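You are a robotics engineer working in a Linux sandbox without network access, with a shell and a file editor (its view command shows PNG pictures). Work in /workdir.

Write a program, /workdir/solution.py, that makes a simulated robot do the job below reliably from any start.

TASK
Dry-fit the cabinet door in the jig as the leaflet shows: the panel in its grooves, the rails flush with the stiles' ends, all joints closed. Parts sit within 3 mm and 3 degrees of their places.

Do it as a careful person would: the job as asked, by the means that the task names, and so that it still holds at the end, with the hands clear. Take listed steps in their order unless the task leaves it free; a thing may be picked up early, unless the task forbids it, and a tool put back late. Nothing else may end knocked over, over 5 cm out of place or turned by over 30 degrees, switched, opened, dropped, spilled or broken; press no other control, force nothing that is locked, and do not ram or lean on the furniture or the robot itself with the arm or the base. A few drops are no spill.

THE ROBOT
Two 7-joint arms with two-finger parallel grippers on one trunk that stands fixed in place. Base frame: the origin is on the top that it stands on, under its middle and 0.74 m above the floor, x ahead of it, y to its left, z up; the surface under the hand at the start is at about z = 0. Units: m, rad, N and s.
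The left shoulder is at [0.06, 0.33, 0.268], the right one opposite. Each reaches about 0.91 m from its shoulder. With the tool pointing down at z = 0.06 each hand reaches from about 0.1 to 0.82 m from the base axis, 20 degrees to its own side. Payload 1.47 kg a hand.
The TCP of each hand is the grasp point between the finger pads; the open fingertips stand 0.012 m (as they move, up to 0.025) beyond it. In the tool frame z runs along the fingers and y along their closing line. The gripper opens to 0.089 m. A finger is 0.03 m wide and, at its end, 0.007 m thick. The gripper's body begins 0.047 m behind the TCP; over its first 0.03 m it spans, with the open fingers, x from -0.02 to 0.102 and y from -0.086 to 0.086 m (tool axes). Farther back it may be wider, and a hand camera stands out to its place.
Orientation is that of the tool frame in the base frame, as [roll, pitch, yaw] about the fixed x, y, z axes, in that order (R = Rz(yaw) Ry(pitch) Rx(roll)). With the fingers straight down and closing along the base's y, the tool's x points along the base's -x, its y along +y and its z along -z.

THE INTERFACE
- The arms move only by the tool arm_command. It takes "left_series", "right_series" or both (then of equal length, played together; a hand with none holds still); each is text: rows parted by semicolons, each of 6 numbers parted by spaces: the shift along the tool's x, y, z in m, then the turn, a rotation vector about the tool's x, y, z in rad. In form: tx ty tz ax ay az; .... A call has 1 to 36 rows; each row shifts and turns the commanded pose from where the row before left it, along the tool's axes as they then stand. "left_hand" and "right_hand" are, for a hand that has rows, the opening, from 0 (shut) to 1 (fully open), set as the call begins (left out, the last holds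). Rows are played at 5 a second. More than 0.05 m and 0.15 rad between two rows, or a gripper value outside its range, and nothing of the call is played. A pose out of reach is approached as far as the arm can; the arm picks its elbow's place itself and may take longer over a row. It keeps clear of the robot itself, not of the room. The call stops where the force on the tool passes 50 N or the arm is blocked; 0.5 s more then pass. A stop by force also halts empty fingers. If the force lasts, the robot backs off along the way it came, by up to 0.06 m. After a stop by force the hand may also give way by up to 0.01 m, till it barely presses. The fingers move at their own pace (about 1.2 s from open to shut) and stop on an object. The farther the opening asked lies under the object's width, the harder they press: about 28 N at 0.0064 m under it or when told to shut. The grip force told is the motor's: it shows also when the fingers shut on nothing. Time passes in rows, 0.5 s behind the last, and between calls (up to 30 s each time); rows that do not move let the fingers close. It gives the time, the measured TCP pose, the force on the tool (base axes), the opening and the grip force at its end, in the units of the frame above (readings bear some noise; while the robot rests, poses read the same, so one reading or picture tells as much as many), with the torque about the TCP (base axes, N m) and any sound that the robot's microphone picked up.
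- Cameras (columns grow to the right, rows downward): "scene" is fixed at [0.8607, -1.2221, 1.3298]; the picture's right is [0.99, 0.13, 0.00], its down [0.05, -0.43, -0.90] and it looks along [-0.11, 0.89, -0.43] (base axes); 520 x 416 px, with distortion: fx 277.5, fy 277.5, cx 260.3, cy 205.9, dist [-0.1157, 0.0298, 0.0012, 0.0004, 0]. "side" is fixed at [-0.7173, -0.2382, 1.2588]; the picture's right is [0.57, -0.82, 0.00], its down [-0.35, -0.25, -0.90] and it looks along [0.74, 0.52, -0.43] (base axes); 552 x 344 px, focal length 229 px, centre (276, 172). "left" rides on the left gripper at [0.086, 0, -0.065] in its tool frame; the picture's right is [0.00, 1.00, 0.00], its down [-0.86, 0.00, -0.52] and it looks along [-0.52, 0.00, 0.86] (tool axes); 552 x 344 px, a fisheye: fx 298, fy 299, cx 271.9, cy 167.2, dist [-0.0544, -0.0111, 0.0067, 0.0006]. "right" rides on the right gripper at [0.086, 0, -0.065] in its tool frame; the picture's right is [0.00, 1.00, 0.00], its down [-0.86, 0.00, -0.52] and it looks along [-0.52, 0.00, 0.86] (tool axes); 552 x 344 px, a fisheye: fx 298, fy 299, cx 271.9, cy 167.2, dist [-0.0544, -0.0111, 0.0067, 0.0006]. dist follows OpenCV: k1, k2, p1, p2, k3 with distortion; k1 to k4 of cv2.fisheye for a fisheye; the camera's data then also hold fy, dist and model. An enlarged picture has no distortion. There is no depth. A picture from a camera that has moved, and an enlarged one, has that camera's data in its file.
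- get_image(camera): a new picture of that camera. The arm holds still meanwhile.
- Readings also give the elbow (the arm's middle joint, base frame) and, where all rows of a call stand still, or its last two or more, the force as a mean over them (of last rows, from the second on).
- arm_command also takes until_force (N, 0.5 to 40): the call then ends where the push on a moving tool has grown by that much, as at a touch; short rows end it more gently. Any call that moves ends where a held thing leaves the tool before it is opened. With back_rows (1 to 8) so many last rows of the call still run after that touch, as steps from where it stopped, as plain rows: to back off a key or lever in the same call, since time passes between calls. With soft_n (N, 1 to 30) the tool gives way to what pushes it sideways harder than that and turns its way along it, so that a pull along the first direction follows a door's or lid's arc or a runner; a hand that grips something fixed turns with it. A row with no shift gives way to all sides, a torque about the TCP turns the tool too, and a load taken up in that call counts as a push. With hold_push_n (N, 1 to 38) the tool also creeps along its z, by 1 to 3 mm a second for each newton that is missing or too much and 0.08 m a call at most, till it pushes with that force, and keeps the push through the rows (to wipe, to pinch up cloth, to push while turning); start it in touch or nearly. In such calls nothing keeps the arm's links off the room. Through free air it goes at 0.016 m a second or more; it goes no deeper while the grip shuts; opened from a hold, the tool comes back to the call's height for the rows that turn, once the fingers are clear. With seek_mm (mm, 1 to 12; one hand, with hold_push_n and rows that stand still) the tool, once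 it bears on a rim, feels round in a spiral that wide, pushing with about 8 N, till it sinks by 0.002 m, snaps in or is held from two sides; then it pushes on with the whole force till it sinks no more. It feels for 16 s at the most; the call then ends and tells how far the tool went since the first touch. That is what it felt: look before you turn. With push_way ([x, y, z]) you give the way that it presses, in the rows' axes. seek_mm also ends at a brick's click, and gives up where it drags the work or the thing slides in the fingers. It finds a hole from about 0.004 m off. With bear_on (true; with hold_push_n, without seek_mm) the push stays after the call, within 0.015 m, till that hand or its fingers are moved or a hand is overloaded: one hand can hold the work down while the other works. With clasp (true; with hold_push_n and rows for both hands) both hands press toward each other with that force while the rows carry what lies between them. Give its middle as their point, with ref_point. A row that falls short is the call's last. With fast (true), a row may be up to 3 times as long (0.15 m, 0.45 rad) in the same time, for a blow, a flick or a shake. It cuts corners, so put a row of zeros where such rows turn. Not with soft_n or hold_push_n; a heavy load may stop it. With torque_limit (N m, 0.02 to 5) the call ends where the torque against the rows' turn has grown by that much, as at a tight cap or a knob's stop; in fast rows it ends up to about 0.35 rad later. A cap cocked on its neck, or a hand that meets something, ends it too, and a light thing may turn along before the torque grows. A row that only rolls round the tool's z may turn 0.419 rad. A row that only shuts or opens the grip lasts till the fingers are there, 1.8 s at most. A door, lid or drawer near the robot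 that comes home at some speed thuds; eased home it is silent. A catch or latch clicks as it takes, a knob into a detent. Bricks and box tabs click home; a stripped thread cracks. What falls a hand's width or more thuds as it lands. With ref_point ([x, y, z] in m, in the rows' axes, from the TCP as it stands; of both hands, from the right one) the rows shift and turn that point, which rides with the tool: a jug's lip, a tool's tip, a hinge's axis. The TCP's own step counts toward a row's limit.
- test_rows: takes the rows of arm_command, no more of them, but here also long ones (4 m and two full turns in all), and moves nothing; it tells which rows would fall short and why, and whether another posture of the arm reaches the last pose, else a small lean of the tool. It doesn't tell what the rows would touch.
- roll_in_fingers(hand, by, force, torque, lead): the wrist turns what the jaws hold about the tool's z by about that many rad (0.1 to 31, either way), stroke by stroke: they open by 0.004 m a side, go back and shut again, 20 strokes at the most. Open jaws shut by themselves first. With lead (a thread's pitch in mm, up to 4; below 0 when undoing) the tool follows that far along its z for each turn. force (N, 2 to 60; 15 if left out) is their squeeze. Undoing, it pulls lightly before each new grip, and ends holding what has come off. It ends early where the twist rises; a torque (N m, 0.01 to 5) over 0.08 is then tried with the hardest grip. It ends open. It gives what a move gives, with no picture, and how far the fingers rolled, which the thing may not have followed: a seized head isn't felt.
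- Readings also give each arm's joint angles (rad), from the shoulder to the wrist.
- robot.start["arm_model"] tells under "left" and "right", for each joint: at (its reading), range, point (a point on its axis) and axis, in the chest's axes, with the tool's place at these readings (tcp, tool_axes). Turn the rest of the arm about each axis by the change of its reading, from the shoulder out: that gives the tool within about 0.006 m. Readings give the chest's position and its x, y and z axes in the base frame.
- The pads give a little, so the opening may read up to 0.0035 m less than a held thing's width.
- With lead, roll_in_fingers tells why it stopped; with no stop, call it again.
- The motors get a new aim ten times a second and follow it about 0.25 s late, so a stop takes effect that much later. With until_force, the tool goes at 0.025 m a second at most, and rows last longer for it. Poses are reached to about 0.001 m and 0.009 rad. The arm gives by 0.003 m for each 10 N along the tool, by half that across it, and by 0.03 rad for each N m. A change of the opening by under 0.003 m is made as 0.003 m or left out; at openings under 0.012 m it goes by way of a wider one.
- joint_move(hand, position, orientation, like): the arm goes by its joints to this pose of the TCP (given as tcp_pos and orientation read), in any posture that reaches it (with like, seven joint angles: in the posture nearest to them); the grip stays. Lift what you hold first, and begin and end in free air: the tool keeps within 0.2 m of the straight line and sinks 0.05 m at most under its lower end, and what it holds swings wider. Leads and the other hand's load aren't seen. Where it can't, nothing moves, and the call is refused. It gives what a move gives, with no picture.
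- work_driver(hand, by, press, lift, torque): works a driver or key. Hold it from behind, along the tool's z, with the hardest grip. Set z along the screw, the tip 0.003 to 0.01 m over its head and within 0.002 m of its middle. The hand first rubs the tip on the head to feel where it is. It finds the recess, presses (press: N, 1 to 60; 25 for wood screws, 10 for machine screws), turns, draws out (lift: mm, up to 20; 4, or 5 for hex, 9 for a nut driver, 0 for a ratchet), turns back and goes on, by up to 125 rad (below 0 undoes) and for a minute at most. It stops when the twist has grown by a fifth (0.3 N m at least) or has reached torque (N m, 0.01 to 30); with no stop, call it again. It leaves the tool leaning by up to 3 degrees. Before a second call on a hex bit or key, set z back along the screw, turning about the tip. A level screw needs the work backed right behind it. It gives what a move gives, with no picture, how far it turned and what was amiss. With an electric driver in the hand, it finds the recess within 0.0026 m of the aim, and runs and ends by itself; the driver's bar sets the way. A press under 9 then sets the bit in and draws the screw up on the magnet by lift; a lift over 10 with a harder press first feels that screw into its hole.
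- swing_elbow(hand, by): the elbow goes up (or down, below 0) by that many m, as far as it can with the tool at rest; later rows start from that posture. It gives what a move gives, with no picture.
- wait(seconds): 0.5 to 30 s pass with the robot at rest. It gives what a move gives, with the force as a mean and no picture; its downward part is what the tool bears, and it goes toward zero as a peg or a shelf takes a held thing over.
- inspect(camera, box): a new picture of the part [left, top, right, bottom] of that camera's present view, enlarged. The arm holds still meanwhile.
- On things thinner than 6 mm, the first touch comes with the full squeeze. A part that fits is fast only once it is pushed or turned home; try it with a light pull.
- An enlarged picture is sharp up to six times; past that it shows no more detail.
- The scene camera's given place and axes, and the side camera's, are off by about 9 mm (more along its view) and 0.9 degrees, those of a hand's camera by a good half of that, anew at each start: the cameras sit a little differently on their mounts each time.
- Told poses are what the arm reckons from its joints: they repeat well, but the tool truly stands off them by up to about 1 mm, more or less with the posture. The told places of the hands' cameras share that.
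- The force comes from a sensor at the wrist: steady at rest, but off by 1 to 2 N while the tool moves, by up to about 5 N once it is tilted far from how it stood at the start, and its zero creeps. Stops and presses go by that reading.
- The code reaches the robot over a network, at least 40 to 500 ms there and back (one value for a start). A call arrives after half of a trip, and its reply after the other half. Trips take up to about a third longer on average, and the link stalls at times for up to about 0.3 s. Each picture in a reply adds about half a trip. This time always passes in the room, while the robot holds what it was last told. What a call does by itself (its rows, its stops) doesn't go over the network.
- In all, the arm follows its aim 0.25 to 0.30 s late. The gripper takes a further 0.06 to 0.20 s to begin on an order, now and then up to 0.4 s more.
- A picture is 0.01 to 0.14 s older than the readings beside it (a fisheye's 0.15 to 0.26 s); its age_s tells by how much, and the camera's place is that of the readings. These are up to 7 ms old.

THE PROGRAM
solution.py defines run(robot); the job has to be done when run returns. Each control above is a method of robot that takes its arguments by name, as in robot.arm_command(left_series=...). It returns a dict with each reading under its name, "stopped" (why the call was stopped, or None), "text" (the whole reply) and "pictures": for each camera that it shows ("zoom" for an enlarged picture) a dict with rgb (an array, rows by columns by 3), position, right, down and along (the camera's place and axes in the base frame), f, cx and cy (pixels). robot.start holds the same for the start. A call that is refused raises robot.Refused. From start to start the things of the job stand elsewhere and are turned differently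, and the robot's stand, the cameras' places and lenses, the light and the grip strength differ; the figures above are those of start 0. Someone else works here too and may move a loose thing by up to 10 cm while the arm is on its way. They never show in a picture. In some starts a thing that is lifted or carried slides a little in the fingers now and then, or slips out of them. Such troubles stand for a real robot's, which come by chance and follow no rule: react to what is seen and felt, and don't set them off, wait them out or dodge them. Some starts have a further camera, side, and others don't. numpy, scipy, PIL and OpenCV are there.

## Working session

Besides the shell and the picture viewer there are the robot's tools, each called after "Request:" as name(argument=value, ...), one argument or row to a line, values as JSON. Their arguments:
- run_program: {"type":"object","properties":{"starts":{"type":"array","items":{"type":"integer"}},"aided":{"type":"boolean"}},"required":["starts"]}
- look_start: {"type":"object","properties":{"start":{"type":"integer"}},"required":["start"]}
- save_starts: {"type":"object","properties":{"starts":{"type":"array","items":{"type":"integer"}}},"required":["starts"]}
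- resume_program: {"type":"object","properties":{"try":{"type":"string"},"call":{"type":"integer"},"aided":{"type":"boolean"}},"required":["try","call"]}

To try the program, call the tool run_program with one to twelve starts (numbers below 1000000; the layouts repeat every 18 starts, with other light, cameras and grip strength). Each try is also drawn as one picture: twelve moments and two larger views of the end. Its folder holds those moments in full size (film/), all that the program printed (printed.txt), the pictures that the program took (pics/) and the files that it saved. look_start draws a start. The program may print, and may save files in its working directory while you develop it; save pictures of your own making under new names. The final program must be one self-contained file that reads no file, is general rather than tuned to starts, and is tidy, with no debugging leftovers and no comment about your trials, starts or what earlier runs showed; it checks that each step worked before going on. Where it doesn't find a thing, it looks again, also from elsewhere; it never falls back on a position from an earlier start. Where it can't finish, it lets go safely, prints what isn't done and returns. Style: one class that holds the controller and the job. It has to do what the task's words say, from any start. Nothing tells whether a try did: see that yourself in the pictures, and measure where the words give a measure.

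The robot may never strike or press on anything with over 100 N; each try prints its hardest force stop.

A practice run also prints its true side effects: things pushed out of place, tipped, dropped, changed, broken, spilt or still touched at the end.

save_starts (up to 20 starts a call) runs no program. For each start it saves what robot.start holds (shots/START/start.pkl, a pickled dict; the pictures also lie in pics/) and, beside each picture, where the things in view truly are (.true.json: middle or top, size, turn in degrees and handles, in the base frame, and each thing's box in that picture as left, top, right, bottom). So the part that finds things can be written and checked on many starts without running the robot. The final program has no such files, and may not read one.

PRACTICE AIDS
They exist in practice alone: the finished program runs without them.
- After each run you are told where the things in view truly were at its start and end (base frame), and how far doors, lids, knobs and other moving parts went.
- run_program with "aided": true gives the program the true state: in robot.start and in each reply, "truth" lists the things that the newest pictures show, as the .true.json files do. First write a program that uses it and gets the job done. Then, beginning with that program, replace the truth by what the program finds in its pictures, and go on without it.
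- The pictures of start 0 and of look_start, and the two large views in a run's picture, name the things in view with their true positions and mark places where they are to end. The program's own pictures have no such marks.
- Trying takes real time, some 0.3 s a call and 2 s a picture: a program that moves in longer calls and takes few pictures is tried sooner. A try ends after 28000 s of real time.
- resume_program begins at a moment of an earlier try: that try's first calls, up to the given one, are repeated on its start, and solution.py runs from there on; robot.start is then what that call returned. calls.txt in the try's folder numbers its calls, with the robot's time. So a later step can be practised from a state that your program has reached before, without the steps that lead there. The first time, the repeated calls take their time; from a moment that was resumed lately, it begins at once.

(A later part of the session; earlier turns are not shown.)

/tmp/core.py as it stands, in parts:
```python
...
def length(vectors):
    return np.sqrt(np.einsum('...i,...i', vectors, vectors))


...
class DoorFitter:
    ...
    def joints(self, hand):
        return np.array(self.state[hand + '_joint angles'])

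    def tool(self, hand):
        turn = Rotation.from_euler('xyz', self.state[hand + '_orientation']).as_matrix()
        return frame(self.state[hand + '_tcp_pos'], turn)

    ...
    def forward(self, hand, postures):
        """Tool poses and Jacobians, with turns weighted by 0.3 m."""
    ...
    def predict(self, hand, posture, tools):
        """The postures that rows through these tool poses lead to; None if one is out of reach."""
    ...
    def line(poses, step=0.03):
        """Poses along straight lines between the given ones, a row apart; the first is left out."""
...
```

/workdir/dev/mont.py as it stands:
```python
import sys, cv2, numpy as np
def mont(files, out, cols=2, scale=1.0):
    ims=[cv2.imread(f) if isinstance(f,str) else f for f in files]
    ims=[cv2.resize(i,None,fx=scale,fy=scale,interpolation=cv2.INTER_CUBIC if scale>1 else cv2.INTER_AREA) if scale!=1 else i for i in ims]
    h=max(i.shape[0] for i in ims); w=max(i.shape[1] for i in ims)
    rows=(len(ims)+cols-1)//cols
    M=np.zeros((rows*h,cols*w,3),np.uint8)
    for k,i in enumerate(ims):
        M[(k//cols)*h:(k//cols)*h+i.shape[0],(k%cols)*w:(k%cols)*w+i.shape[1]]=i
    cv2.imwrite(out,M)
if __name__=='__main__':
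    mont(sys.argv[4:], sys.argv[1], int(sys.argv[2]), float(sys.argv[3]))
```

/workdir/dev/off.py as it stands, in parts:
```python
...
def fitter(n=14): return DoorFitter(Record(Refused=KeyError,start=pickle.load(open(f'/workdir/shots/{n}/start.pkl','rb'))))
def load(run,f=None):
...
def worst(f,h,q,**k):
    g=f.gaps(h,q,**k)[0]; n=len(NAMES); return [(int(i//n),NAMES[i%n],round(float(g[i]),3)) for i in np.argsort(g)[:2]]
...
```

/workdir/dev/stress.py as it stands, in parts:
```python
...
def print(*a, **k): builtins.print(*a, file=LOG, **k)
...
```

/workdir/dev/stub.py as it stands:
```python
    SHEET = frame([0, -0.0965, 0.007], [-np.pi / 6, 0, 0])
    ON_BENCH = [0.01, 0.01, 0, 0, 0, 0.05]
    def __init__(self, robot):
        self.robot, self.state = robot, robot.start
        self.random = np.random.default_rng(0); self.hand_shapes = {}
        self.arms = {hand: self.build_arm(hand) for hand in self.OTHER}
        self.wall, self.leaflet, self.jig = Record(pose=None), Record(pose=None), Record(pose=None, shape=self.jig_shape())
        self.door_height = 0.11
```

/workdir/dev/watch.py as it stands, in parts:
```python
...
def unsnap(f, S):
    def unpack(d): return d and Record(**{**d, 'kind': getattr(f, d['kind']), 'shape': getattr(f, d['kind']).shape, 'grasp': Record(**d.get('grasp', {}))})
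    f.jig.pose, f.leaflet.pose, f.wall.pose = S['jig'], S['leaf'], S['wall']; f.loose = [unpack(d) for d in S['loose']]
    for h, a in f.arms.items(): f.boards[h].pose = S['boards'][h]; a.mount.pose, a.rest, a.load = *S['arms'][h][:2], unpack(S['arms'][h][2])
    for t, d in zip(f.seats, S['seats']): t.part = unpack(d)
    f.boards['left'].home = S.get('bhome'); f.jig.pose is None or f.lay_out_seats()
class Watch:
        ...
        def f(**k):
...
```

Request:
run_program(
  starts=[201,202,203,207,214,215,216,217,218,219],
)

```text
start 201: the program ran to its end; ended at 3645 s after 1727 calls; force stops 0; side effects: door panel was dropped, not set down; door stile b was dropped, not set down; picture: runs/041_start201/film.png
truly, at the start (base frame, m): 
truly, at the end (base frame, m): door jig middle [0.524, 0.01, 0.055], turned 146.0 degrees; grooved stile middle [0.524, 0.01, 0.049], turned 146.0 degrees; tenoned rail middle [0.601, -0.041, 0.115], turned 146.0 degrees; tenoned rail middle [0.448, 0.061, 0.115], turned -34.0 degrees; thin door panel middle [0.524, 0.01, 0.114], turned 146.0 degrees; grooved stile middle [0.524, 0.01, 0.182], turned 146.0 degrees; stile board middle [0.508, -0.289, 0.011], turned 73.0 degrees; rail board middle [0.489, 0.436, 0.012], turned 72.0 degrees
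   drag left rail [0.362 0.41  0.015] to [0.31 0.44] -0.0 2 [ 0.3 -0.5 -0.8] 0.056 6
   drag left rail [0.346 0.419 0.01 ] to [0.31 0.44] 0.0 2 [ 0.2 -0.4 -0.9] 0.056 6
!! let go panel 0.13 [0.4551 0.3858 0.2469]
822 Setback: the panel slipped out of the left hand.
   drag left board [ 0.478  0.422 -0.   ] to [0.548 0.562] -0.0 2 [-0.1  0.  -1. ] 0.
   drag left panel [0.413 0.558 0.007] to [0.41 0.4 ] -0.0 2 [-0.1 -0.  -1. ] 0.0 4
   drag left panel [0.396 0.406 0.006] to [0.41 0.36] -0.0 2 [-0.1 -0.  -1. ] 0.0 4
   drag left panel [0.404 0.371 0.003] to [0.594 0.114] 0.93 9 [-0.3 -0.3 -0.9] 0.08 
   stand up left [0.5891 0.1073 0.003 ] 0.041 [ 0.5568  0.8306 -0.    ] [-0.5564 -0.8
!! let go stile 0.31 [ 0.5094 -0.2287  0.2179]
1558 Setback: the stile slipped out of the right hand.
<178><179><180><181>   drag left board [ 0.542  0.548 -0.   ] to [0.478 0.422] -0.02 
<182><183><184><185>The door is dry-fitted.

start 202: the program ran to its end; ended at 5595 s after 2410 calls; force stops 0; side effects: door stile b was dropped, not set down; door panel was dropped, not set down; picture: runs/041_start202/film.png
truly, at the start (base frame, m): door jig middle [0.503, 0.039, 0.055], turned -91.0 degrees; grooved stile middle [0.452, -0.172, 0.029], turned 6.0 degrees; tenoned rail middle [0.367, 0.371, 0.047], turned -97.0 degrees; tenoned rail middle [0.463, 0.261, 0.014], turned 101.0 degrees; thin door panel middle [0.444, 0.387, 0.056], turned 92.0 degrees; grooved stile middle [0.516, -0.335, 0.038], turned -179.0 degrees; leaflet middle [0.206, 0.033, 0.133], turned 92.0 degrees; stile board middle [0.516, -0.3, 0.011], turned 91.0 degrees
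truly, at the end (base frame, m): door jig middle [0.503, 0.039, 0.055], turned -91.0 degrees; grooved stile middle [0.503, 0.04, 0.049], turned 89.0 degrees; tenoned rail middle [0.505, 0.131, 0.115], turned -91.0 degrees; tenoned rail middle [0.502, -0.053, 0.115], turned 89.0 degrees; thin door panel middle [0.503, 0.041, 0.114], turned -91.0 degrees; grooved stile middle [0.503, 0.039, 0.182], turned -91.0 degrees; stile board middle [0.516, -0.3, 0.011], turned 91.0 degrees; rail board middle [0.49, 0.388, 0.012], turned 93.0 degrees
truly, parts that move: work light head turns from 0 (shut) to 60 (open) degrees: 0 at the start, 0 to 0 on the way, 0 at the end
!! let go panel 0.53 [0.4784 0.2223 0.2789]
523 Setback: the panel slipped out of the left hand.
603 Setback: no panel can be grasped.
   drag left board [ 0.491  0.388 -0.   ] to [0.491 0.478] -0.0 2 [-0.1 -0.  -1. ] 0.
   drag left board [ 0.492  0.401 -0.   ] to [0.492 0.541] 0.0 2 [-0.1 -0.  -1. ] 0.0
1094 Setback: the panel is no longer where it was.
   drag left board [ 0.489  0.405 -0.   ] to [0.559 0.405] 0.0 2 [-0.1 -0.  -1. ] 0.0
   drag right panel [0.382 0.19  0.003] to [0.463 0.244] -0.92 19 [ 0.3  0.4 -0.9] 0.
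   drag right panel [0.452 0.252 0.003] to [0.452 0.252] -0.39 11 [ 0.4  0.1 -0.9] 0.
   drag right panel [0.404 0.256 0.003] to [0.445 0.243] 0.0 4 [-0.   0.1 -1. ] 0.08 
   drag right panel [0.444 0.243 0.003] to [0.457 0.243] 0.0 2 [-0.   0.1 -1. ] 0.08 
   drag left panel [0.455 0.243 0.003] to [0.482 0.243] 0.0 3 [ 0.  -0.4 -0.9] 0.08 1
   drag left panel [0.481 0.244 0.003] to [0.521 0.244] -0.13 4 [ 0.  -0.4 -0.9] 0.05
   drag left panel [0.519 0.246 0.003] to [0.546 0.246] -0.0 3 [-0.3 -0.3 -0.9] 0.08 
   drag left panel [0.545 0.247 0.003] to [0.63  0.095] -1.57 22 [-0.  -0.1 -1. ] 0.0
   drag left panel [0.637 0.108 0.003] to [0.63  0.095] -0.26 6 [ 0.1 -0.1 -1. ] 0.08
   stand up left [0.6223 0.0955 0.003 ] 0.013 [ 0.9997 -0.0234  0.    ] [ 0.9989 -0.0
1964 Setback: the panel slipped out of the left hand.
   stand up left [0.6227 0.1155 0.003 ] 0.013 [ 0.9997 -0.0234  0.    ] [ 0.9989 -0.0
!! let go stile 0.53 [ 0.4979 -0.1738  0.2594]
2173 Setback: the stile slipped out of the right hand.
<295><296><297><298>   drag left board [ 0.581  0.415 -0.   ] to [0.491 0.388] -0.09 
<299><300><301><302>The door is dry-fitted.

start 203: the program ran to its end; ended at 4294 s after 2029 calls; force stops 0; side effects: none; picture: runs/041_start203/film.png
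truly, at the start (base frame, m): door jig middle [0.45, 0.02, 0.055], turned 25.0 degrees; grooved stile middle [0.435, -0.205, 0.01], turned 14.0 degrees; tenoned rail middle [0.611, 0.449, 0.047], turned 74.0 degrees; tenoned rail middle [0.586, 0.337, 0.047], turned 83.0 degrees; thin door panel middle [0.421, 0.341, 0.056], turned 114.0 degrees; grooved stile middle [0.511, -0.339, 0.038], turned -161.0 degrees; leaflet middle [0.174, 0.041, 0.133], turned 89.0 degrees; rail board middle [0.462, 0.359, 0.012], turned 114.0 degrees
truly, at the end (base frame, m): door jig middle [0.45, 0.02, 0.055], turned 25.0 degrees; grooved stile middle [0.449, 0.019, 0.049], turned 25.0 degrees; tenoned rail middle [0.367, -0.019, 0.115], turned 25.0 degrees; tenoned rail middle [0.534, 0.059, 0.115], turned -155.0 degrees; thin door panel middle [0.449, 0.02, 0.114], turned 25.0 degrees; grooved stile middle [0.45, 0.02, 0.182], turned -155.0 degrees; stile board middle [0.5, -0.306, 0.011], turned 109.0 degrees; rail board middle [0.456, 0.364, 0.012], turned 118.0 degrees
227 Setback: the fingers missed the stile.
!! let go panel 0.3 [0.4403 0.2953 0.2468]
591 Setback: the panel slipped out of the left hand.
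   drag left board [ 0.462  0.359 -0.   ] to [0.462 0.539] -0.0 2 [-0.   0.1 -1. ] 0.
670 Setback: the left arm has no room at the board.
   drag left board [ 0.461  0.36  -0.   ] to [0.461 0.54 ] -0.0 2 [-0.   0.1 -1. ] 0.
838 Setback: the left arm has no room at the board.
   drag right panel [0.34  0.238 0.003] to [0.273 0.386] -0.26 8 [-0.2  0.4 -0.9] 0.0
   drag left board [ 0.463  0.36  -0.   ] to [0.463 0.54 ] 0.0 2 [-0.   0.1 -1. ] 0.0
   drag left panel [0.27  0.384 0.003] to [0.405 0.195] -1.05 11 [-0.4 -0.1 -0.9] 0.0
!! 1310 arm_command the left upper arm leant on something, up to 55 N [1.742, 0.815, -1.484, 2.138, 0.552, 1.428, -0.817]
!! 1311 arm_command the left upper arm leant on something, up to 57 N [1.742, 0.815, -1.497, 2.133, 0.538, 1.438, -0.81]
1311 Setback: the left hand is caught.
!! 1312 arm_command the left upper arm leant on something, up to 55 N [1.744, 0.871, -1.534, 2.122, 0.571, 1.477, -0.846]
   drag right panel [0.411 0.204 0.003] to [0.416 0.141] -0.62 8 [-0.   0.1 -1. ] 0.0
   stand up right [0.4197 0.1336 0.003 ] 0.014 [-0.4248  0.9053 -0.    ] [ 0.4245 -0.
<183><184><185><186>   drag left board [ 0.469  0.526 -0.   ] to [0.462 0.359] -0.07 
<187><188><189><190>   drag left board [ 0.449  0.392 -0.   ] to [0.462 0.359] -0.26 
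<191><192><193><194>The door is dry-fitted.

start 207: the program ran to its end; ended at 3847 s after 1773 calls; force stops 0; side effects: door stile b was dropped, not set down; door panel was dropped, not set down; picture: runs/041_start207/film.png
truly, at the start (base frame, m): door jig middle [0.478, 0.121, 0.055], turned 172.0 degrees; grooved stile middle [0.551, -0.152, 0.035], turned 46.0 degrees; tenoned rail middle [0.531, 0.495, 0.047], turned -42.0 degrees; tenoned rail middle [0.357, 0.276, 0.015], turned 1.0 degrees; thin door panel middle [0.418, 0.355, 0.056], turned 90.0 degrees; grooved stile middle [0.524, -0.296, 0.038], turned 175.0 degrees; rail board middle [0.463, 0.355, 0.012], turned 90.0 degrees; leaflet middle [0.197, 0.014, 0.133], turned 92.0 degrees
truly, at the end (base frame, m): door jig middle [0.478, 0.121, 0.055], turned 172.0 degrees; grooved stile middle [0.478, 0.121, 0.049], turned -8.0 degrees; tenoned rail middle [0.387, 0.134, 0.115], turned -8.0 degrees; tenoned rail middle [0.57, 0.108, 0.115], turned 172.0 degrees; thin door panel middle [0.48, 0.12, 0.114], turned -8.0 degrees; grooved stile middle [0.478, 0.121, 0.182], turned 172.0 degrees; stile board middle [0.527, -0.261, 0.011], turned 85.0 degrees; rail board middle [0.463, 0.361, 0.012], turned 89.0 degrees
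!! let go panel 0.69 [0.4806 0.2153 0.2673]
663 Setback: the panel slipped out of the left hand.
   drag left panel [0.46  0.33  0.025] to [0.47 0.56] 0.0 2 [-0.4  0.  -0.9] 0.0 9
   drag left board [0.464 0.357 0.   ] to [0.534 0.357] 0.0 2 [-0.4  0.  -0.9] 0.075 
   drag left board [0.536 0.358 0.   ] to [0.606 0.358] -0.0 2 [-0.1  0.  -1. ] 0.075
   drag left panel [0.501 0.509 0.003] to [0.42  0.266] 0.13 22 [-0.3  0.3 -0.9] 0.08
   drag left board [0.607 0.356 0.   ] to [0.607 0.536] -0.0 2 [ 0.   0.4 -0.9] 0.025
   drag left panel [0.422 0.27  0.003] to [0.515 0.243] -0.12 7 [-0.4  0.  -0.9] 0.06
   stand up left [0.5141 0.2348 0.003 ] 0.01 [0.1394 0.9902 0.    ] [-0.1393 -0.9894 
!! let go stile 0.6 [ 0.5144 -0.0817  0.2368]
1518 Setback: the stile slipped out of the right hand.
<185><186><187><188>   drag left board [ 0.615  0.512 -0.   ] to [0.464 0.377] -0.11 
!! 1687 arm_command the left upper arm leant on something, up to 56 N [1.223, -0.051, -1.339, 2.438, -0.068, 0.618, -0.082]
!! 1688 arm_command the left upper arm leant on something, up to 78 N [1.21, -0.044, -1.312, 2.381, -0.077, 0.681, -0.073]
!! 1689 arm_command the left upper arm leant on something, up to 61 N [1.194, -0.047, -1.288, 2.313, -0.093, 0.752, -0.058]
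Setback: the left hand is caught.
<189><190><191><192>   drag left board [0.493 0.399 0.   ] to [0.464 0.357] -0.03 2 [
<193><194><195><196>The door is dry-fitted.

start 214: the program ran to its end; ended at 4230 s after 1955 calls; force stops 0; side effects: none; picture: runs/041_start214/film.png
truly, at the start (base frame, m): door jig middle [0.455, 0.062, 0.055], turned 92.0 degrees; grooved stile middle [0.435, -0.13, 0.029], turned -2.0 degrees; tenoned rail middle [0.36, 0.395, 0.047], turned -65.0 degrees; tenoned rail middle [0.588, 0.302, 0.047], turned -149.0 degrees; thin door panel middle [0.44, 0.372, 0.056], turned 90.0 degrees; grooved stile middle [0.485, -0.311, 0.038], turned 166.0 degrees; rail board middle [0.485, 0.372, 0.012], turned 90.0 degrees; leaflet middle [0.177, -0.046, 0.133], turned 87.0 degrees; stile board middle [0.494, -0.277, 0.011], turned 76.0 degrees
truly, at the end (base frame, m): door jig middle [0.455, 0.062, 0.055], turned 92.0 degrees; grooved stile middle [0.455, 0.061, 0.049], turned 92.0 degrees; tenoned rail middle [0.452, 0.153, 0.115], turned -88.0 degrees; tenoned rail middle [0.459, -0.03, 0.115], turned 92.0 degrees; thin door panel middle [0.455, 0.061, 0.114], turned -87.0 degrees; grooved stile middle [0.455, 0.062, 0.182], turned -88.0 degrees; rail board middle [0.505, 0.396, 0.012], turned 93.0 degrees; stile board middle [0.494, -0.277, 0.011], turned 76.0 degrees
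!! let go panel 0.22 [0.4359 0.367  0.2411]
583 Setback: the panel slipped out of the left hand.
   drag left panel [0.255 0.364 0.003] to [0.646 0.391] 0.13 37 [-0.3 -0.3 -0.9] 0.08
   drag left board [ 0.485  0.371 -0.   ] to [0.555 0.551] 0.0 2 [-0.1  0.  -1. ] 0.0
   drag left board [ 0.533  0.477 -0.   ] to [0.533 0.567] 0.0 2 [-0.1 -0.  -1. ] 0.0
   drag left panel [0.331 0.428 0.003] to [0.577 0.145] 0.03 25 [ 0.  -0.4 -0.9] 0.06
   stand up left [0.5679 0.165  0.003 ] 0.013 [0.9992 0.0396 0.    ] [0.9984 0.0395 0
<149><150><151><152>   drag left board [ 0.539  0.54  -0.   ] to [0.485 0.371] -0.16 
<153><154><155><156>   drag left board [ 0.503  0.42  -0.   ] to [0.485 0.371] -0.05 
<157><158><159><160>Setback: the board is not back in its place.
<161><162><163><164>   drag left board [ 0.504  0.4   -0.   ] to [0.485 0.371] -0.07 
<165><166><167><168>   drag left board [ 0.504  0.4   -0.   ] to [0.485 0.371] -0.07 
<169><170><171><172>Setback: the board is not back in its place.
<173><174><175><176>   drag left board [ 0.504  0.395 -0.   ] to [0.485 0.371] -0.06 
<177><178><179><180>   drag left board [ 0.504  0.394 -0.   ] to [0.485 0.371] -0.06 
<181><182><183><184>Not tidied up: the board is not back in its place.
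The door is dry-fitted.

start 215: the program ran to its end; ended at 2420 s after 1110 calls; force stops 0; side effects: door panel was dropped, not set down; door stile b was dropped, not set down; picture: runs/041_start215/film.png
truly, at the start (base frame, m): door jig middle [0.475, -0.006, 0.055], turned -169.0 degrees; grooved stile middle [0.442, -0.203, 0.037], turned -30.0 degrees; tenoned rail middle [0.631, 0.34, 0.047], turned 99.0 degrees; tenoned rail middle [0.513, 0.494, 0.047], turned -170.0 degrees; thin door panel middle [0.444, 0.301, 0.056], turned 65.0 degrees; grooved stile middle [0.476, -0.323, 0.038], turned 175.0 degrees; leaflet middle [0.198, 0.042, 0.133], turned 88.0 degrees; stile board middle [0.479, -0.288, 0.011], turned 85.0 degrees; rail board middle [0.484, 0.282, 0.012], turned 65.0 degrees
truly, at the end (base frame, m): door jig middle [0.475, -0.006, 0.055], turned -169.0 degrees; grooved stile middle [0.476, -0.006, 0.049], turned 11.0 degrees; tenoned rail middle [0.565, 0.012, 0.115], turned -169.0 degrees; tenoned rail middle [0.385, -0.024, 0.115], turned 11.0 degrees; thin door panel middle [0.475, -0.006, 0.114], turned 11.0 degrees; grooved stile middle [0.475, -0.006, 0.182], turned 11.0 degrees; stile board middle [0.479, -0.288, 0.011], turned 85.0 degrees; rail board middle [0.483, 0.282, 0.012], turned 65.0 degrees
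314 Setback: the rail slipped out of the left hand.
!! let go panel 0.67 [0.4667 0.0933 0.2719]
635 Setback: the panel slipped out of the right hand.
   drag right panel [0.377 0.124 0.003] to [0.391 0.106] -0.02 3 [ 0.1  0.1 -1. ] 0.0
   stand up right [0.3928 0.098  0.003 ] 0.014 [-0.1947  0.9809 -0.    ] [-0.1946  0.
!! let go stile 0.31 [ 0.4718 -0.2438  0.2202]
1007 Setback: the stile slipped out of the right hand.
The door is dry-fitted.

start 216: the program ran to its end; ended at 5206 s after 2370 calls; force stops 0; side effects: door stile b was dropped, not set down; door panel was dropped, not set down; picture: runs/041_start216/film.png
truly, at the start (base frame, m): door jig middle [0.466, 0.02, 0.055], turned -102.0 degrees; grooved stile middle [0.539, -0.248, 0.038], turned -179.0 degrees; tenoned rail middle [0.585, 0.445, 0.047], turned 179.0 degrees; tenoned rail middle [0.362, 0.337, 0.015], turned -174.0 degrees; thin door panel middle [0.43, 0.389, 0.056], turned 86.0 degrees; grooved stile middle [0.518, -0.283, 0.038], turned -180.0 degrees; rail board middle [0.475, 0.387, 0.012], turned 86.0 degrees; leaflet middle [0.197, 0.043, 0.133], turned 80.0 degrees; stile board middle [0.518, -0.248, 0.011], turned 90.0 degrees
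truly, at the end (base frame, m): door jig middle [0.467, 0.022, 0.055], turned -102.0 degrees; grooved stile middle [0.467, 0.022, 0.049], turned 78.0 degrees; tenoned rail middle [0.486, 0.112, 0.115], turned -102.0 degrees; tenoned rail middle [0.448, -0.068, 0.115], turned 78.0 degrees; thin door panel middle [0.467, 0.023, 0.114], turned 78.0 degrees; grooved stile middle [0.467, 0.021, 0.182], turned -102.0 degrees; stile board middle [0.516, -0.26, 0.011], turned 91.0 degrees; rail board middle [0.478, 0.399, 0.012], turned 85.0 degrees
288 Setback: the stile slipped out of the right hand.
!! 367 arm_command the left upper arm leant on something, up to 55 N [0.604, -0.052, 0.136, 2.37, 2.395, 0.668, -0.532]
!! 368 arm_command the left upper arm leant on something, up to 36 N [0.374, 0.302, -0.014, 2.175, 1.864, 1.358, -0.41]
368 Setback: the fingers do not get round the stile.
457 Setback: the stile is no longer where it was.
554 Setback: the stile is no longer where it was.
560 Setback: the stile slipped out of the right hand.
691 Setback: the rail slipped out of the left hand.
   drag left rail [0.362 0.337 0.014] to [0.31 0.36] 0.0 2 [ 0.2 -0.4 -0.9] 0.032 11
   drag left rail [0.349 0.343 0.01 ] to [0.31 0.36] -0.0 2 [ 0.  -0.4 -0.9] 0.032 10
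!! let go panel 0.42 [0.4665 0.2586 0.2578]
1329 Setback: the panel slipped out of the left hand.
   drag left panel [0.42  0.398 0.025] to [0.61 0.26] -0.0 2 [ 0.2 -0.4 -0.9] 0.08 6
   drag left board [ 0.47   0.387 -0.   ] to [0.47  0.567] 0.0 2 [-0.1  0.  -1. ] 0.0
   drag left panel [0.592 0.303 0.003] to [0.602 0.051] -0.01 17 [-0.  -0.1 -1. ] 0.0
   drag left panel [0.627 0.205 0.003] to [0.611 0.09 ] 0.09 12 [ 0.  -0.1 -1. ] 0.08
   stand up left [0.6027 0.0922 0.003 ] 0.031 [ 0.9763 -0.2163  0.    ] [ 0.9755 -0.2
<209><210><211>!! 1873 swing_elbow the left upper arm leant on something, up to 15 N [0.433, 1.197, 1.464, 1.356, -0.641, 1.028, 2
!! 1874 arm_command the left upper arm leant on something, up to 8 N [0.433, 1.197, 1.464, 1.356, -0.641, 1.028, 2.072]
!! let go stile 0.11 [ 0.3583 -0.2185  0.1939]
2073 Setback: the stile slipped out of the left hand.
<258><259><260><261>   drag left board [ 0.469  0.565 -0.   ] to [0.47  0.387] -0.01 
<262><263><264><265>The door is dry-fitted.

start 217: the program ran to its end; ended at 3839 s after 1813 calls; force stops 0; side effects: none; picture: runs/041_start217/film.png
truly, at the start (base frame, m): door jig middle [0.529, 0.128, 0.055], turned -2.0 degrees; grooved stile middle [0.508, -0.056, 0.029], turned 4.0 degrees; tenoned rail middle [0.379, 0.455, 0.047], turned -105.0 degrees; tenoned rail middle [0.472, 0.571, 0.051], turned 94.0 degrees; thin door panel middle [0.443, 0.493, 0.056], turned 89.0 degrees; grooved stile middle [0.498, -0.202, 0.038], turned -179.0 degrees; leaflet middle [0.19, 0.045, 0.133], turned 98.0 degrees; stile board middle [0.498, -0.167, 0.011], turned 91.0 degrees
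truly, at the end (base frame, m): door jig middle [0.529, 0.128, 0.055], turned -2.0 degrees; grooved stile middle [0.53, 0.128, 0.049], turned -2.0 degrees; tenoned rail middle [0.438, 0.131, 0.115], turned -2.0 degrees; tenoned rail middle [0.621, 0.125, 0.115], turned 178.0 degrees; thin door panel middle [0.531, 0.128, 0.114], turned 178.0 degrees; grooved stile middle [0.529, 0.128, 0.182], turned 178.0 degrees; rail board middle [0.498, 0.501, 0.012], turned 97.0 degrees; stile board middle [0.498, -0.168, 0.011], turned 90.0 degrees
!! let go panel 0.08 [0.4546 0.4681 0.232 ]
586 Setback: the panel slipped out of the left hand.
   drag left board [ 0.492  0.493 -0.   ] to [0.492 0.583] 0.0 2 [ 0.   0.4 -0.9] 0.0
   drag left panel [0.375 0.495 0.007] to [0.41 0.38] -0.0 2 [-0.1 -0.  -1. ] 0.0 4
   drag left panel [0.395 0.388 0.007] to [0.41 0.34] 0.0 2 [-0.1 -0.  -1. ] 0.0 4
   drag left panel [0.406 0.35  0.003] to [0.533 0.252] 1.31 12 [ 0.  -0.1 -1. ] 0.06
   drag left panel [0.528 0.277 0.003] to [0.533 0.252] 0.41 7 [-0.1  0.  -1. ] 0.069
   drag left panel [0.59  0.293 0.003] to [0.533 0.252] -0.18 5 [-0.1  0.1 -1. ] 0.08
   stand up left [0.5531 0.2439 0.003 ] 0.022 [ 0.03    0.9996 -0.    ] [-0.0299 -0.9
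   stand up left [0.5531 0.2439 0.003 ] 0.014 [ 0.03    0.9996 -0.    ] [-0.0299 -0.9
<186><187><188><189>   drag left board [ 0.491  0.571 -0.   ] to [0.492 0.493] -0.14 
<190><191><192><193>The door is dry-fitted.

start 218: the program ran to its end; ended at 3184 s after 1333 calls; force stops 0; side effects: none; picture: runs/041_start218/film.png
truly, at the start (base frame, m): door jig middle [0.502, 0.016, 0.055], turned 163.0 degrees; grooved stile middle [0.525, -0.197, 0.034], turned -41.0 degrees; tenoned rail middle [0.35, 0.405, 0.047], turned -109.0 degrees; tenoned rail middle [0.451, 0.393, 0.051], turned -70.0 degrees; thin door panel middle [0.417, 0.403, 0.056], turned 110.0 degrees; grooved stile middle [0.461, -0.32, 0.038], turned 156.0 degrees; leaflet middle [0.184, -0.006, 0.133], turned 93.0 degrees; stile board middle [0.475, -0.288, 0.011], turned 66.0 degrees
truly, at the end (base frame, m): door jig middle [0.502, 0.016, 0.055], turned 163.0 degrees; grooved stile middle [0.502, 0.016, 0.049], turned -17.0 degrees; tenoned rail middle [0.414, 0.043, 0.115], turned -17.0 degrees; tenoned rail middle [0.589, -0.012, 0.115], turned 163.0 degrees; thin door panel middle [0.501, 0.016, 0.114], turned 163.0 degrees; grooved stile middle [0.501, 0.016, 0.182], turned 163.0 degrees; rail board middle [0.463, 0.419, 0.012], turned 110.0 degrees; stile board middle [0.475, -0.288, 0.011], turned 66.0 degrees
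truly, parts that move: work light head turns from 0 (shut) to 60 (open) degrees: 0 at the start, 0 to 0 on the way, 0 at the end
<51><52>   gauge 0.81 [0.86, 0.76] slip [0.1 -0.1 0.0|-0 3 -1] 393 Setback: the rail'
841 Setback: the panel slipped out of the left hand.
   drag right panel [0.339 0.351 0.003] to [0.501 0.189] 0.79 12 [ 0.2  0.4 -0.9] 0.0
   drag right panel [0.411 0.216 0.003] to [0.5   0.147] 0.71 12 [ 0.1  0.1 -1. ] 0.0
   drag left panel [0.42  0.208 0.003] to [0.538 0.136] 0.51 7 [-0.4  0.  -0.9] 0.08 
   stand up left [0.5356 0.1279 0.003 ] 0.027 [0.2935 0.9559 0.    ] [0.2933 0.9552 0
The door is dry-fitted.

start 219: the program ran to its end; ended at 3742 s after 1566 calls; force stops 0; side effects: door stile a was dropped, not set down; door stile b was dropped, not set down; door panel was dropped, not set down; picture: runs/041_start219/film.png
truly, at the start (base frame, m): 
truly, at the end (base frame, m): door jig middle [0.524, 0.01, 0.055], turned 146.0 degrees; grooved stile middle [0.524, 0.009, 0.049], turned 146.0 degrees; tenoned rail middle [0.6, -0.042, 0.115], turned 146.0 degrees; tenoned rail middle [0.448, 0.06, 0.115], turned -34.0 degrees; thin door panel middle [0.524, 0.009, 0.114], turned 146.0 degrees; grooved stile middle [0.524, 0.009, 0.182], turned -34.0 degrees; stile board middle [0.507, -0.292, 0.011], turned 74.0 degrees; rail board middle [0.491, 0.441, 0.012], turned 73.0 degrees
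291 Setback: the stile slipped out of the right hand.
   drag left rail [0.36  0.412 0.014] to [0.31 0.44] 0.0 2 [ 0.3 -0.5 -0.9] 0.056 6
597 Setback: the rail slipped out of the left hand.
!! let go panel 0.56 [0.5062 0.195  0.2617]
828 Setback: the panel slipped out of the left hand.
   drag left board [ 0.478  0.425 -0.   ] to [0.478 0.565] 0.0 2 [ 0.   0.1 -1. ] 0.0
   drag left panel [0.463 0.333 0.003] to [0.576 0.124] 1.31 12 [-0.4  0.1 -0.9] 0.08
   drag left panel [0.489 0.27  0.003] to [0.61  0.102] 0.88 10 [-0.4 -0.  -0.9] 0.08
   stand up left [0.5885 0.1064 0.003 ] 0.043 [0.5564 0.8309 0.    ] [-0.556  -0.8302
!! let go stile 0.16 [ 0.4981 -0.2871  0.2144]
1256 Setback: the stile slipped out of the right hand.
<189><190><191><192>   drag left board [ 0.478  0.56  -0.   ] to [0.478 0.425] -0.02 
<193><194><195><196>   drag left board [0.486 0.459 0.   ] to [0.478 0.425] 0.02 2 [ 
<197><198><199><200>The door is dry-fitted.
```

```bash
cd /workdir
cat > dev/t_path.py <<'E'
from off import *
from builtins import print
for arg in sys.argv[1:]:
    run,h,a,b=arg.split(':'); Z=pickle.load(open(f'runs/{run}/end.pkl','rb')); f=fitter(); f.state=Z['state']; unsnap(f,Z['snap']); last=None; print(run); f.door_height=.11
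    for t in pickle.load(open(f'runs/{run}/trace.pkl','rb')):
        if int(a)<=t[0]<=int(b):
            f.state=t[2]; q=f.joints(h); e=''
            if last is not None and t[1]=='arm_command':
                p=f.predict(h,last,f.line([f.forward(h,last)[0][0],f.forward(h,q)[0][0]],.01)); e=p is not None and round(float(length(p[-1]-q)),2)
            print(t[0],t[1][:5],q.round(2),f.tool(h)[:3,3].round(3),worst(f,h,q,low=True)[0],e,'/'.join(t[3][-4:]),(t[2]['stopped'] or '')[:60]); last=q
E
dev/py dev/t_path.py 041_start203:left:1305:1313 041_start207:left:1682:1691 041_start216:left:361:369 041_start216:left:1869:1876 | sed 's/  */ /g'
```

```text
041_start203
1305 arm_c [ 1.42 1.04 -1.55 2.68 1. 1.4 -0.76] [0.263 0.381 0.026] (4, 'loose', 0.048) drag/touch_down/feel/play stopped in row 8 (left hand): the force on the tool changed 
1306 wait [ 1.42 1.04 -1.55 2.68 1. 1.4 -0.76] [0.263 0.381 0.026] (4, 'loose', 0.048) rescue/drag/touch_down/force 
1307 arm_c [ 1.33 1.02 -1.34 2.23 0.88 1.4 -0.72] [0.398 0.312 0.026] (4, 'loose', 0.047) 0.08 <genexpr>/rescue/drag/play 
1308 arm_c [ 1.62 0.94 -1.25 2.17 0.73 1.25 -0.85] [0.401 0.2 0.025] (1, 'rod', 0.038) 0.11 <genexpr>/rescue/drag/play 
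1309 arm_c [ 1.62 0.92 -1.26 2.18 0.72 1.26 -0.86] [0.399 0.199 0.03 ] (1, 'rod', 0.033) 0.0 clear_hands/rise/feel/play stopped in row 2 (left hand): the held thing left the tool; 
1310 arm_c [ 1.74 0.82 -1.48 2.14 0.55 1.43 -0.82] [0.4 0.203 0.12 ] (1, 'rod', -0.006) 0.02 clear_hands/rise/feel/play stopped in row 21 (left hand): the arm was blocked (upper ar
1311 arm_c [ 1.74 0.82 -1.5 2.13 0.54 1.44 -0.81] [0.402 0.207 0.126] (1, 'rod', -0.006) 0.0 clear_hands/rise/feel/play stopped in row 3 (left hand): the arm was blocked (upper arm
1312 arm_c [ 1.74 0.87 -1.53 2.12 0.57 1.48 -0.85] [0.403 0.211 0.131] (1, 'rod', -0.001) 0.09 clear_hands/rise/feel/play stopped in row 3 (left hand): the arm was blocked (upper arm
1313 arm_c [ 1.78 0.83 -1.61 2.08 0.51 1.55 -0.84] [0.403 0.211 0.166] (1, 'rod', -0.013) 0.02 clear_hands/rise/feel/play 
041_start207
1682 arm_c [ 0.35 0.8 -0.79 1.75 0.78 0.82 -0.72] [0.629 0.513 0.04 ] (0, 'leaflet', 0.036) drag/touch_down/feel/play stopped in row 9 (left hand): the force on the tool changed 
1683 wait [ 0.35 0.8 -0.79 1.75 0.78 0.82 -0.72] [0.629 0.513 0.04 ] (0, 'leaflet', 0.036) put_board_back/drag/touch_down/force 
1684 arm_c [ 0.81 0.37 -0.87 2.44 0.71 0.44 -0.67] [0.49 0.385 0.027] (2, 'rod', 0.06) 0.08 tidy_up/put_board_back/drag/play 
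1685 arm_c [ 0.85 0.35 -0.88 2.47 0.69 0.43 -0.64] [0.48 0.377 0.027] (2, 'rod', 0.06) 0.01 tidy_up/put_board_back/drag/play 
1686 arm_c [ 0.87 0.32 -0.91 2.48 0.66 0.43 -0.62] [0.477 0.376 0.031] (2, 'rod', 0.06) 0.0 clear_hands/rise/feel/play stopped in row 2 (left hand): the held thing left the tool; 
1687 arm_c [ 1.22 -0.05 -1.34 2.44 -0.07 0.62 -0.08] [0.489 0.377 0.116] (1, 'rod', 0.01) 0.17 clear_hands/rise/feel/play stopped in row 19 (left hand): the arm was blocked (upper ar
1688 arm_c [ 1.21 -0.04 -1.31 2.38 -0.08 0.68 -0.07] [0.5 0.377 0.132] (1, 'rod', 0.011) 0.02 clear_hands/rise/feel/play stopped in row 5 (left hand): the arm was blocked (upper arm
1689 arm_c [ 1.19 -0.05 -1.29 2.31 -0.09 0.75 -0.06] [0.511 0.378 0.152] (1, 'rod', 0.01) 0.02 clear_hands/rise/feel/play stopped in row 6 (left hand): the arm was blocked (upper arm
1690 arm_c [ 1.16 -0.12 -1.24 2.29 -0.18 0.8 0.01] [0.511 0.378 0.167] (1, 'rod', 0.002) 0.01 clear_hands/rise/feel/play 
1691 arm_c [ 1.16 -0.12 -1.24 2.29 -0.19 0.8 0.01] [0.511 0.378 0.167] (1, 'rod', 0.001) 0.0 tidy_up/clear_hands/grip/play 
041_start216
362 arm_c [ 0.47 0.37 0.03 2.08 1.98 1.27 -0.45] [ 0.488 -0.122 0.249] (2, 'rod', 0.06) fetch/take/feel/play 
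363 wait [ 0.47 0.37 0.03 2.08 1.98 1.27 -0.45] [ 0.489 -0.121 0.249] (2, 'rod', 0.06) fetch/take/sight/picture 
365 arm_c [ 0.47 0.37 0.03 2.08 1.98 1.27 -0.45] [ 0.489 -0.121 0.249] (2, 'rod', 0.06) 0.0 fetch/take/grip/play 
366 wait [ 0.47 0.37 0.03 2.08 1.98 1.27 -0.45] [ 0.489 -0.121 0.249] (2, 'rod', 0.06) fill/fetch/take/force 
367 arm_c [ 0.6 -0.05 0.14 2.37 2.4 0.67 -0.53] [ 0.434 -0.098 0.273] (1, 'rod', -0.0) 0.01 fetch/take/feel/play stopped in row 36 (left hand): the arm was blocked (upper ar
368 arm_c [ 0.37 0.3 -0.01 2.17 1.86 1.36 -0.41] [ 0.489 -0.062 0.25 ] (2, 'rod', 0.06) 0.04 fetch/take/feel/play 
369 arm_c [ 0.37 0.3 -0.01 2.17 1.86 1.36 -0.41] [ 0.489 -0.061 0.25 ] (2, 'rod', 0.06) 0.0 assemble/clear_hands/grip/play 
041_start216
1869 swing [ 0.44 1.16 1.42 1.36 -0.57 1. 2.04] [ 0.168 -0.352 0.242] (0, 'leaflet', -0.021) travel/dropping/follow/swing 
1870 arm_c [ 0.44 1.16 1.42 1.36 -0.57 1. 2.04] [ 0.168 -0.352 0.242] (0, 'leaflet', -0.021) 0.0 travel/dropping/follow/play 
1871 swing [ 0.44 1.16 1.42 1.36 -0.57 1. 2.04] [ 0.168 -0.352 0.242] (0, 'leaflet', -0.021) travel/dropping/follow/swing 
1872 arm_c [ 0.44 1.16 1.42 1.36 -0.57 1. 2.04] [ 0.168 -0.352 0.242] (0, 'leaflet', -0.021) 0.0 travel/dropping/follow/play 
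1873 swing [ 0.43 1.2 1.46 1.36 -0.64 1.03 2.07] [ 0.168 -0.352 0.242] (0, 'leaflet', -0.041) travel/dropping/follow/swing 
1874 arm_c [ 0.43 1.2 1.46 1.36 -0.64 1.03 2.07] [ 0.168 -0.352 0.242] (0, 'leaflet', -0.041) 0.0 travel/dropping/follow/play 
1875 arm_c [ 0.43 1.2 1.46 1.36 -0.64 1.03 2.07] [ 0.168 -0.352 0.242] (0, 'leaflet', -0.041) 0.0 travel/dropping/follow/play 
1876 arm_c [ 0.43 1.2 1.46 1.36 -0.64 1.03 2.07] [ 0.168 -0.352 0.242] (0, 'leaflet', -0.041) 0.0 travel/dropping/follow/play 
```

```bash
cd /workdir && sed 's/<\([0-9]*\)>/<\1>/g' runs/041_start216/log.txt | grep -vE "check |^ *arc" | sed -n '1,44p' | cut -c1-150; python3 - <<'E'
import pickle
T=pickle.load(open('/workdir/runs/041_start216/trace.pkl','rb'))
for t in T:
    if 1800<=t[0]<=1990 and (t[0]%8==0): print(t[0],t[1][:5],t[2]['left_tcp_pos'],[round(v,1) for v in t[2]['left_joint angles']],t[2]['left_grip_width'],'/'.join(t[3][:3]))
E
```

```text
<0><1><2><3>calibrate right 0.75 [0.4669 0.0199 1.3528]
<4><5>find leaflet 0.65 [0.1973 0.0414 1.3983]
<6><7><8>find rod over the left arm 0.71 [ 0.0008  0.5212 -0.0029]
<9><10>find leaflet 0.67 [ 0.1816 -0.057   1.3981]
<11><12>find leaflet 0.68 [0.1963 0.0417 1.3964]
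<13><14><15><16>calibrate left 0.82 [0.4659 0.019  1.354 ]
<17><18><19><20>   find stile [0.4, 0.39, 0.34]
   find stile [0.4, 0.39, 0.34]
   find panel [0.82, 0.82, 0.81]
   find rail [0.8, 0.79, 0.79]
   find rail [0.73, 0.73, 0.73]
<21><22><23><24>   find stile [0.78, 0.78, 0.77]
   find stile [0.77, 0.7, 0.7]
<25><26><27>   examine stile 0.83 [0.3 -0.0 0.4|-11 -0 -1]
277 bottom stile r w19 o[27, 45] t[40  0 25] lean0 c28 None
<28>   sight right 0.67 [0.1 -0.1 0.1|0 -0 -0]
<29>   sight right 0.72 [0.3 0.1 0.1|-0 -0 -0]
   gripped 0.0187 [0.0, 0.4, 3.1] [-0.1 0.0 -0.0|-3 -4 -3]
288 Setback: the stile slipped out of the right hand.
<30><31><32><33>   find stile [0.77, 0.77, 0.76]
   find stile [0.79, 0.79, 0.79]
<34><35><36>   examine stile 0.82 [-0.4 -0.1 0.1|1 -0 -1]
328 bottom stile None None
<37><38><39>   examine stile 0.79 [-0.5 0.3 -0.7|-21 0 1]
339 bottom stile r w19 o[45] t[111   0 -10] lean1 c25 l w19 o[45] t[ 0  0 10] lean0 c2
<40>   sight right 0.72 [-0.1 -0.1 0.0|-0 -0 -0]
<41>   sight right 0.73 [-0.1 -0.0 -0.0|-0 -0 -0]
   gripped 0.0192 [0.0, -0.1, -0.2] [-0.3 -0.1 0.8|3 -5 5]
   weight stile 1.1 False
<42>   sight left 0.54 [0.0 0.6 1.0|20 -7 -10]
<43>   sight left 0.75 [43.0 -0.8 38.8|-5 546 -1]
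!! 367 arm_command the left upper arm leant on something, up to 55 N [0.604, -0.052, 0.136, 2.37, 2.395, 0.668, -0.532]
!! 368 arm_command the left upper arm leant on something, up to 36 N [0.374, 0.302, -0.014, 2.175, 1.864, 1.358, -0.41]
368 Setback: the fingers do not get round the stile.
<44><45><46><47>   find stile [0.77, 0.77, 0.74]
   find stile [0.75, 0.75, 0.69]
<48><49><50>   examine stile 0.77 [-0.1 0.0 -0.0|2 2 -1]
421 bottom stile None None
<51><52><53>   examine stile 0.84 [-0.1 -0.2 0.4|8 -6 -1]
432 bottom stile r w19 o[45] t[-111    0  -10] lean0 c25 l w19 o[45] t[ 0  0 10] lean0 c2
<54>   sight right 0.74 [0.0 0.1 0.0|0 0 -0]
<55>   sight right 0.72 [0.2 0.2 0.1|0 0 -0]
   gripped 0.0187 [0.4, 0.2, -0.3] [-0.6 0.3 1.5|-4 -3 -5]
   weight stile 1.0 False
1800 arm_c [0.5822, 0.0966, 0.1002] [0.5, 0.5, -0.1, 1.8, 0.0, 0.8, 0.2] 0.0555 assemble/fill/<genexpr>
1808 arm_c [0.6315, 0.4962, 0.2902] [-0.3, 0.4, -0.0, 1.3, 0.0, 1.4, -0.1] 0.0885 run/assemble/fill
1816 arm_c [0.4527, -0.0876, 0.3306] [1.0, 0.6, 0.2, 1.1, -0.8, 1.8, 1.5] 0.0885 views_of/aim/travel
1824 arm_c [0.1683, -0.3526, 0.2418] [0.6, 0.8, 1.0, 1.4, -0.0, 0.9, 1.8] 0.0885 views_of/aim/travel
1832 arm_c [0.1681, -0.3523, 0.2418] [0.5, 1.0, 1.2, 1.4, -0.3, 0.9, 1.9] 0.0885 views_of/aim/travel
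1840 arm_c [0.1682, -0.3523, 0.2419] [0.4, 1.1, 1.4, 1.4, -0.5, 1.0, 2.0] 0.0885 views_of/aim/travel
1848 arm_c [0.1682, -0.3523, 0.2419] [0.4, 1.2, 1.4, 1.4, -0.6, 1.0, 2.0] 0.0885 views_of/aim/travel
1856 arm_c [0.1682, -0.3523, 0.2419] [0.4, 1.2, 1.4, 1.4, -0.6, 1.0, 2.0] 0.0885 views_of/aim/travel
1864 arm_c [0.1682, -0.3523, 0.2419] [0.4, 1.2, 1.4, 1.4, -0.6, 1.0, 2.0] 0.0885 views_of/aim/travel
1872 arm_c [0.1682, -0.3523, 0.2419] [0.4, 1.2, 1.4, 1.4, -0.6, 1.0, 2.0] 0.0885 views_of/aim/travel
1880 arm_c [0.1682, -0.3523, 0.2419] [0.4, 1.2, 1.4, 1.4, -0.6, 1.0, 2.1] 0.0885 views_of/aim/travel
1888 arm_c [0.1682, -0.3523, 0.2418] [0.4, 1.1, 1.4, 1.4, -0.6, 1.0, 2.0] 0.0885 views_of/aim/travel
1896 arm_c [0.1682, -0.3523, 0.2419] [0.4, 1.2, 1.4, 1.4, -0.6, 1.0, 2.0] 0.0885 views_of/aim/travel
1904 arm_c [0.1682, -0.3523, 0.2418] [0.4, 1.2, 1.4, 1.4, -0.6, 1.0, 2.0] 0.0885 views_of/aim/travel
1912 arm_c [0.1685, -0.3522, 0.2418] [0.4, 1.2, 1.5, 1.4, -0.7, 1.0, 2.1] 0.0885 views_of/aim/travel
1920 arm_c [0.1684, -0.3523, 0.2419] [0.4, 1.2, 1.4, 1.4, -0.6, 1.0, 2.1] 0.0885 views_of/aim/travel
1928 swing [0.1684, -0.3523, 0.2419] [0.4, 1.2, 1.5, 1.4, -0.7, 1.0, 2.1] 0.0885 views_of/aim/travel
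1936 wait [0.4474, 0.0495, 0.3855] [-0.6, 0.3, 1.7, 1.6, -0.7, 1.7, 2.6] 0.0885 run/assemble/find_missing_parts
1944 arm_c [0.2552, -0.1828, 0.2537] [0.1, 0.6, 1.5, 1.9, -1.0, 1.3, 1.5] 0.0885 views_of/aim/travel
1960 swing [0.2163, -0.053, 0.3733] [0.2, 0.9, 0.9, 1.5, 0.9, 2.2, 0.1] 0.0885 views_of/aim/travel
1968 arm_c [0.769, 0.0869, 0.2545] [0.1, 0.5, 0.3, 1.6, 0.0, 0.2, -0.1] 0.0885 fetch/take/travel
1976 wait [0.571, 0.1512, 0.1436] [-0.3, 0.4, 0.7, 1.9, -0.3, 1.0, -1.2] 0.0215 run/assemble/fill
1984 swing [0.5566, 0.0768, 0.2736] [-0.3, 0.6, 1.0, 1.4, -0.2, 1.5, -1.6] 0.006 fill/set_in/travel
```

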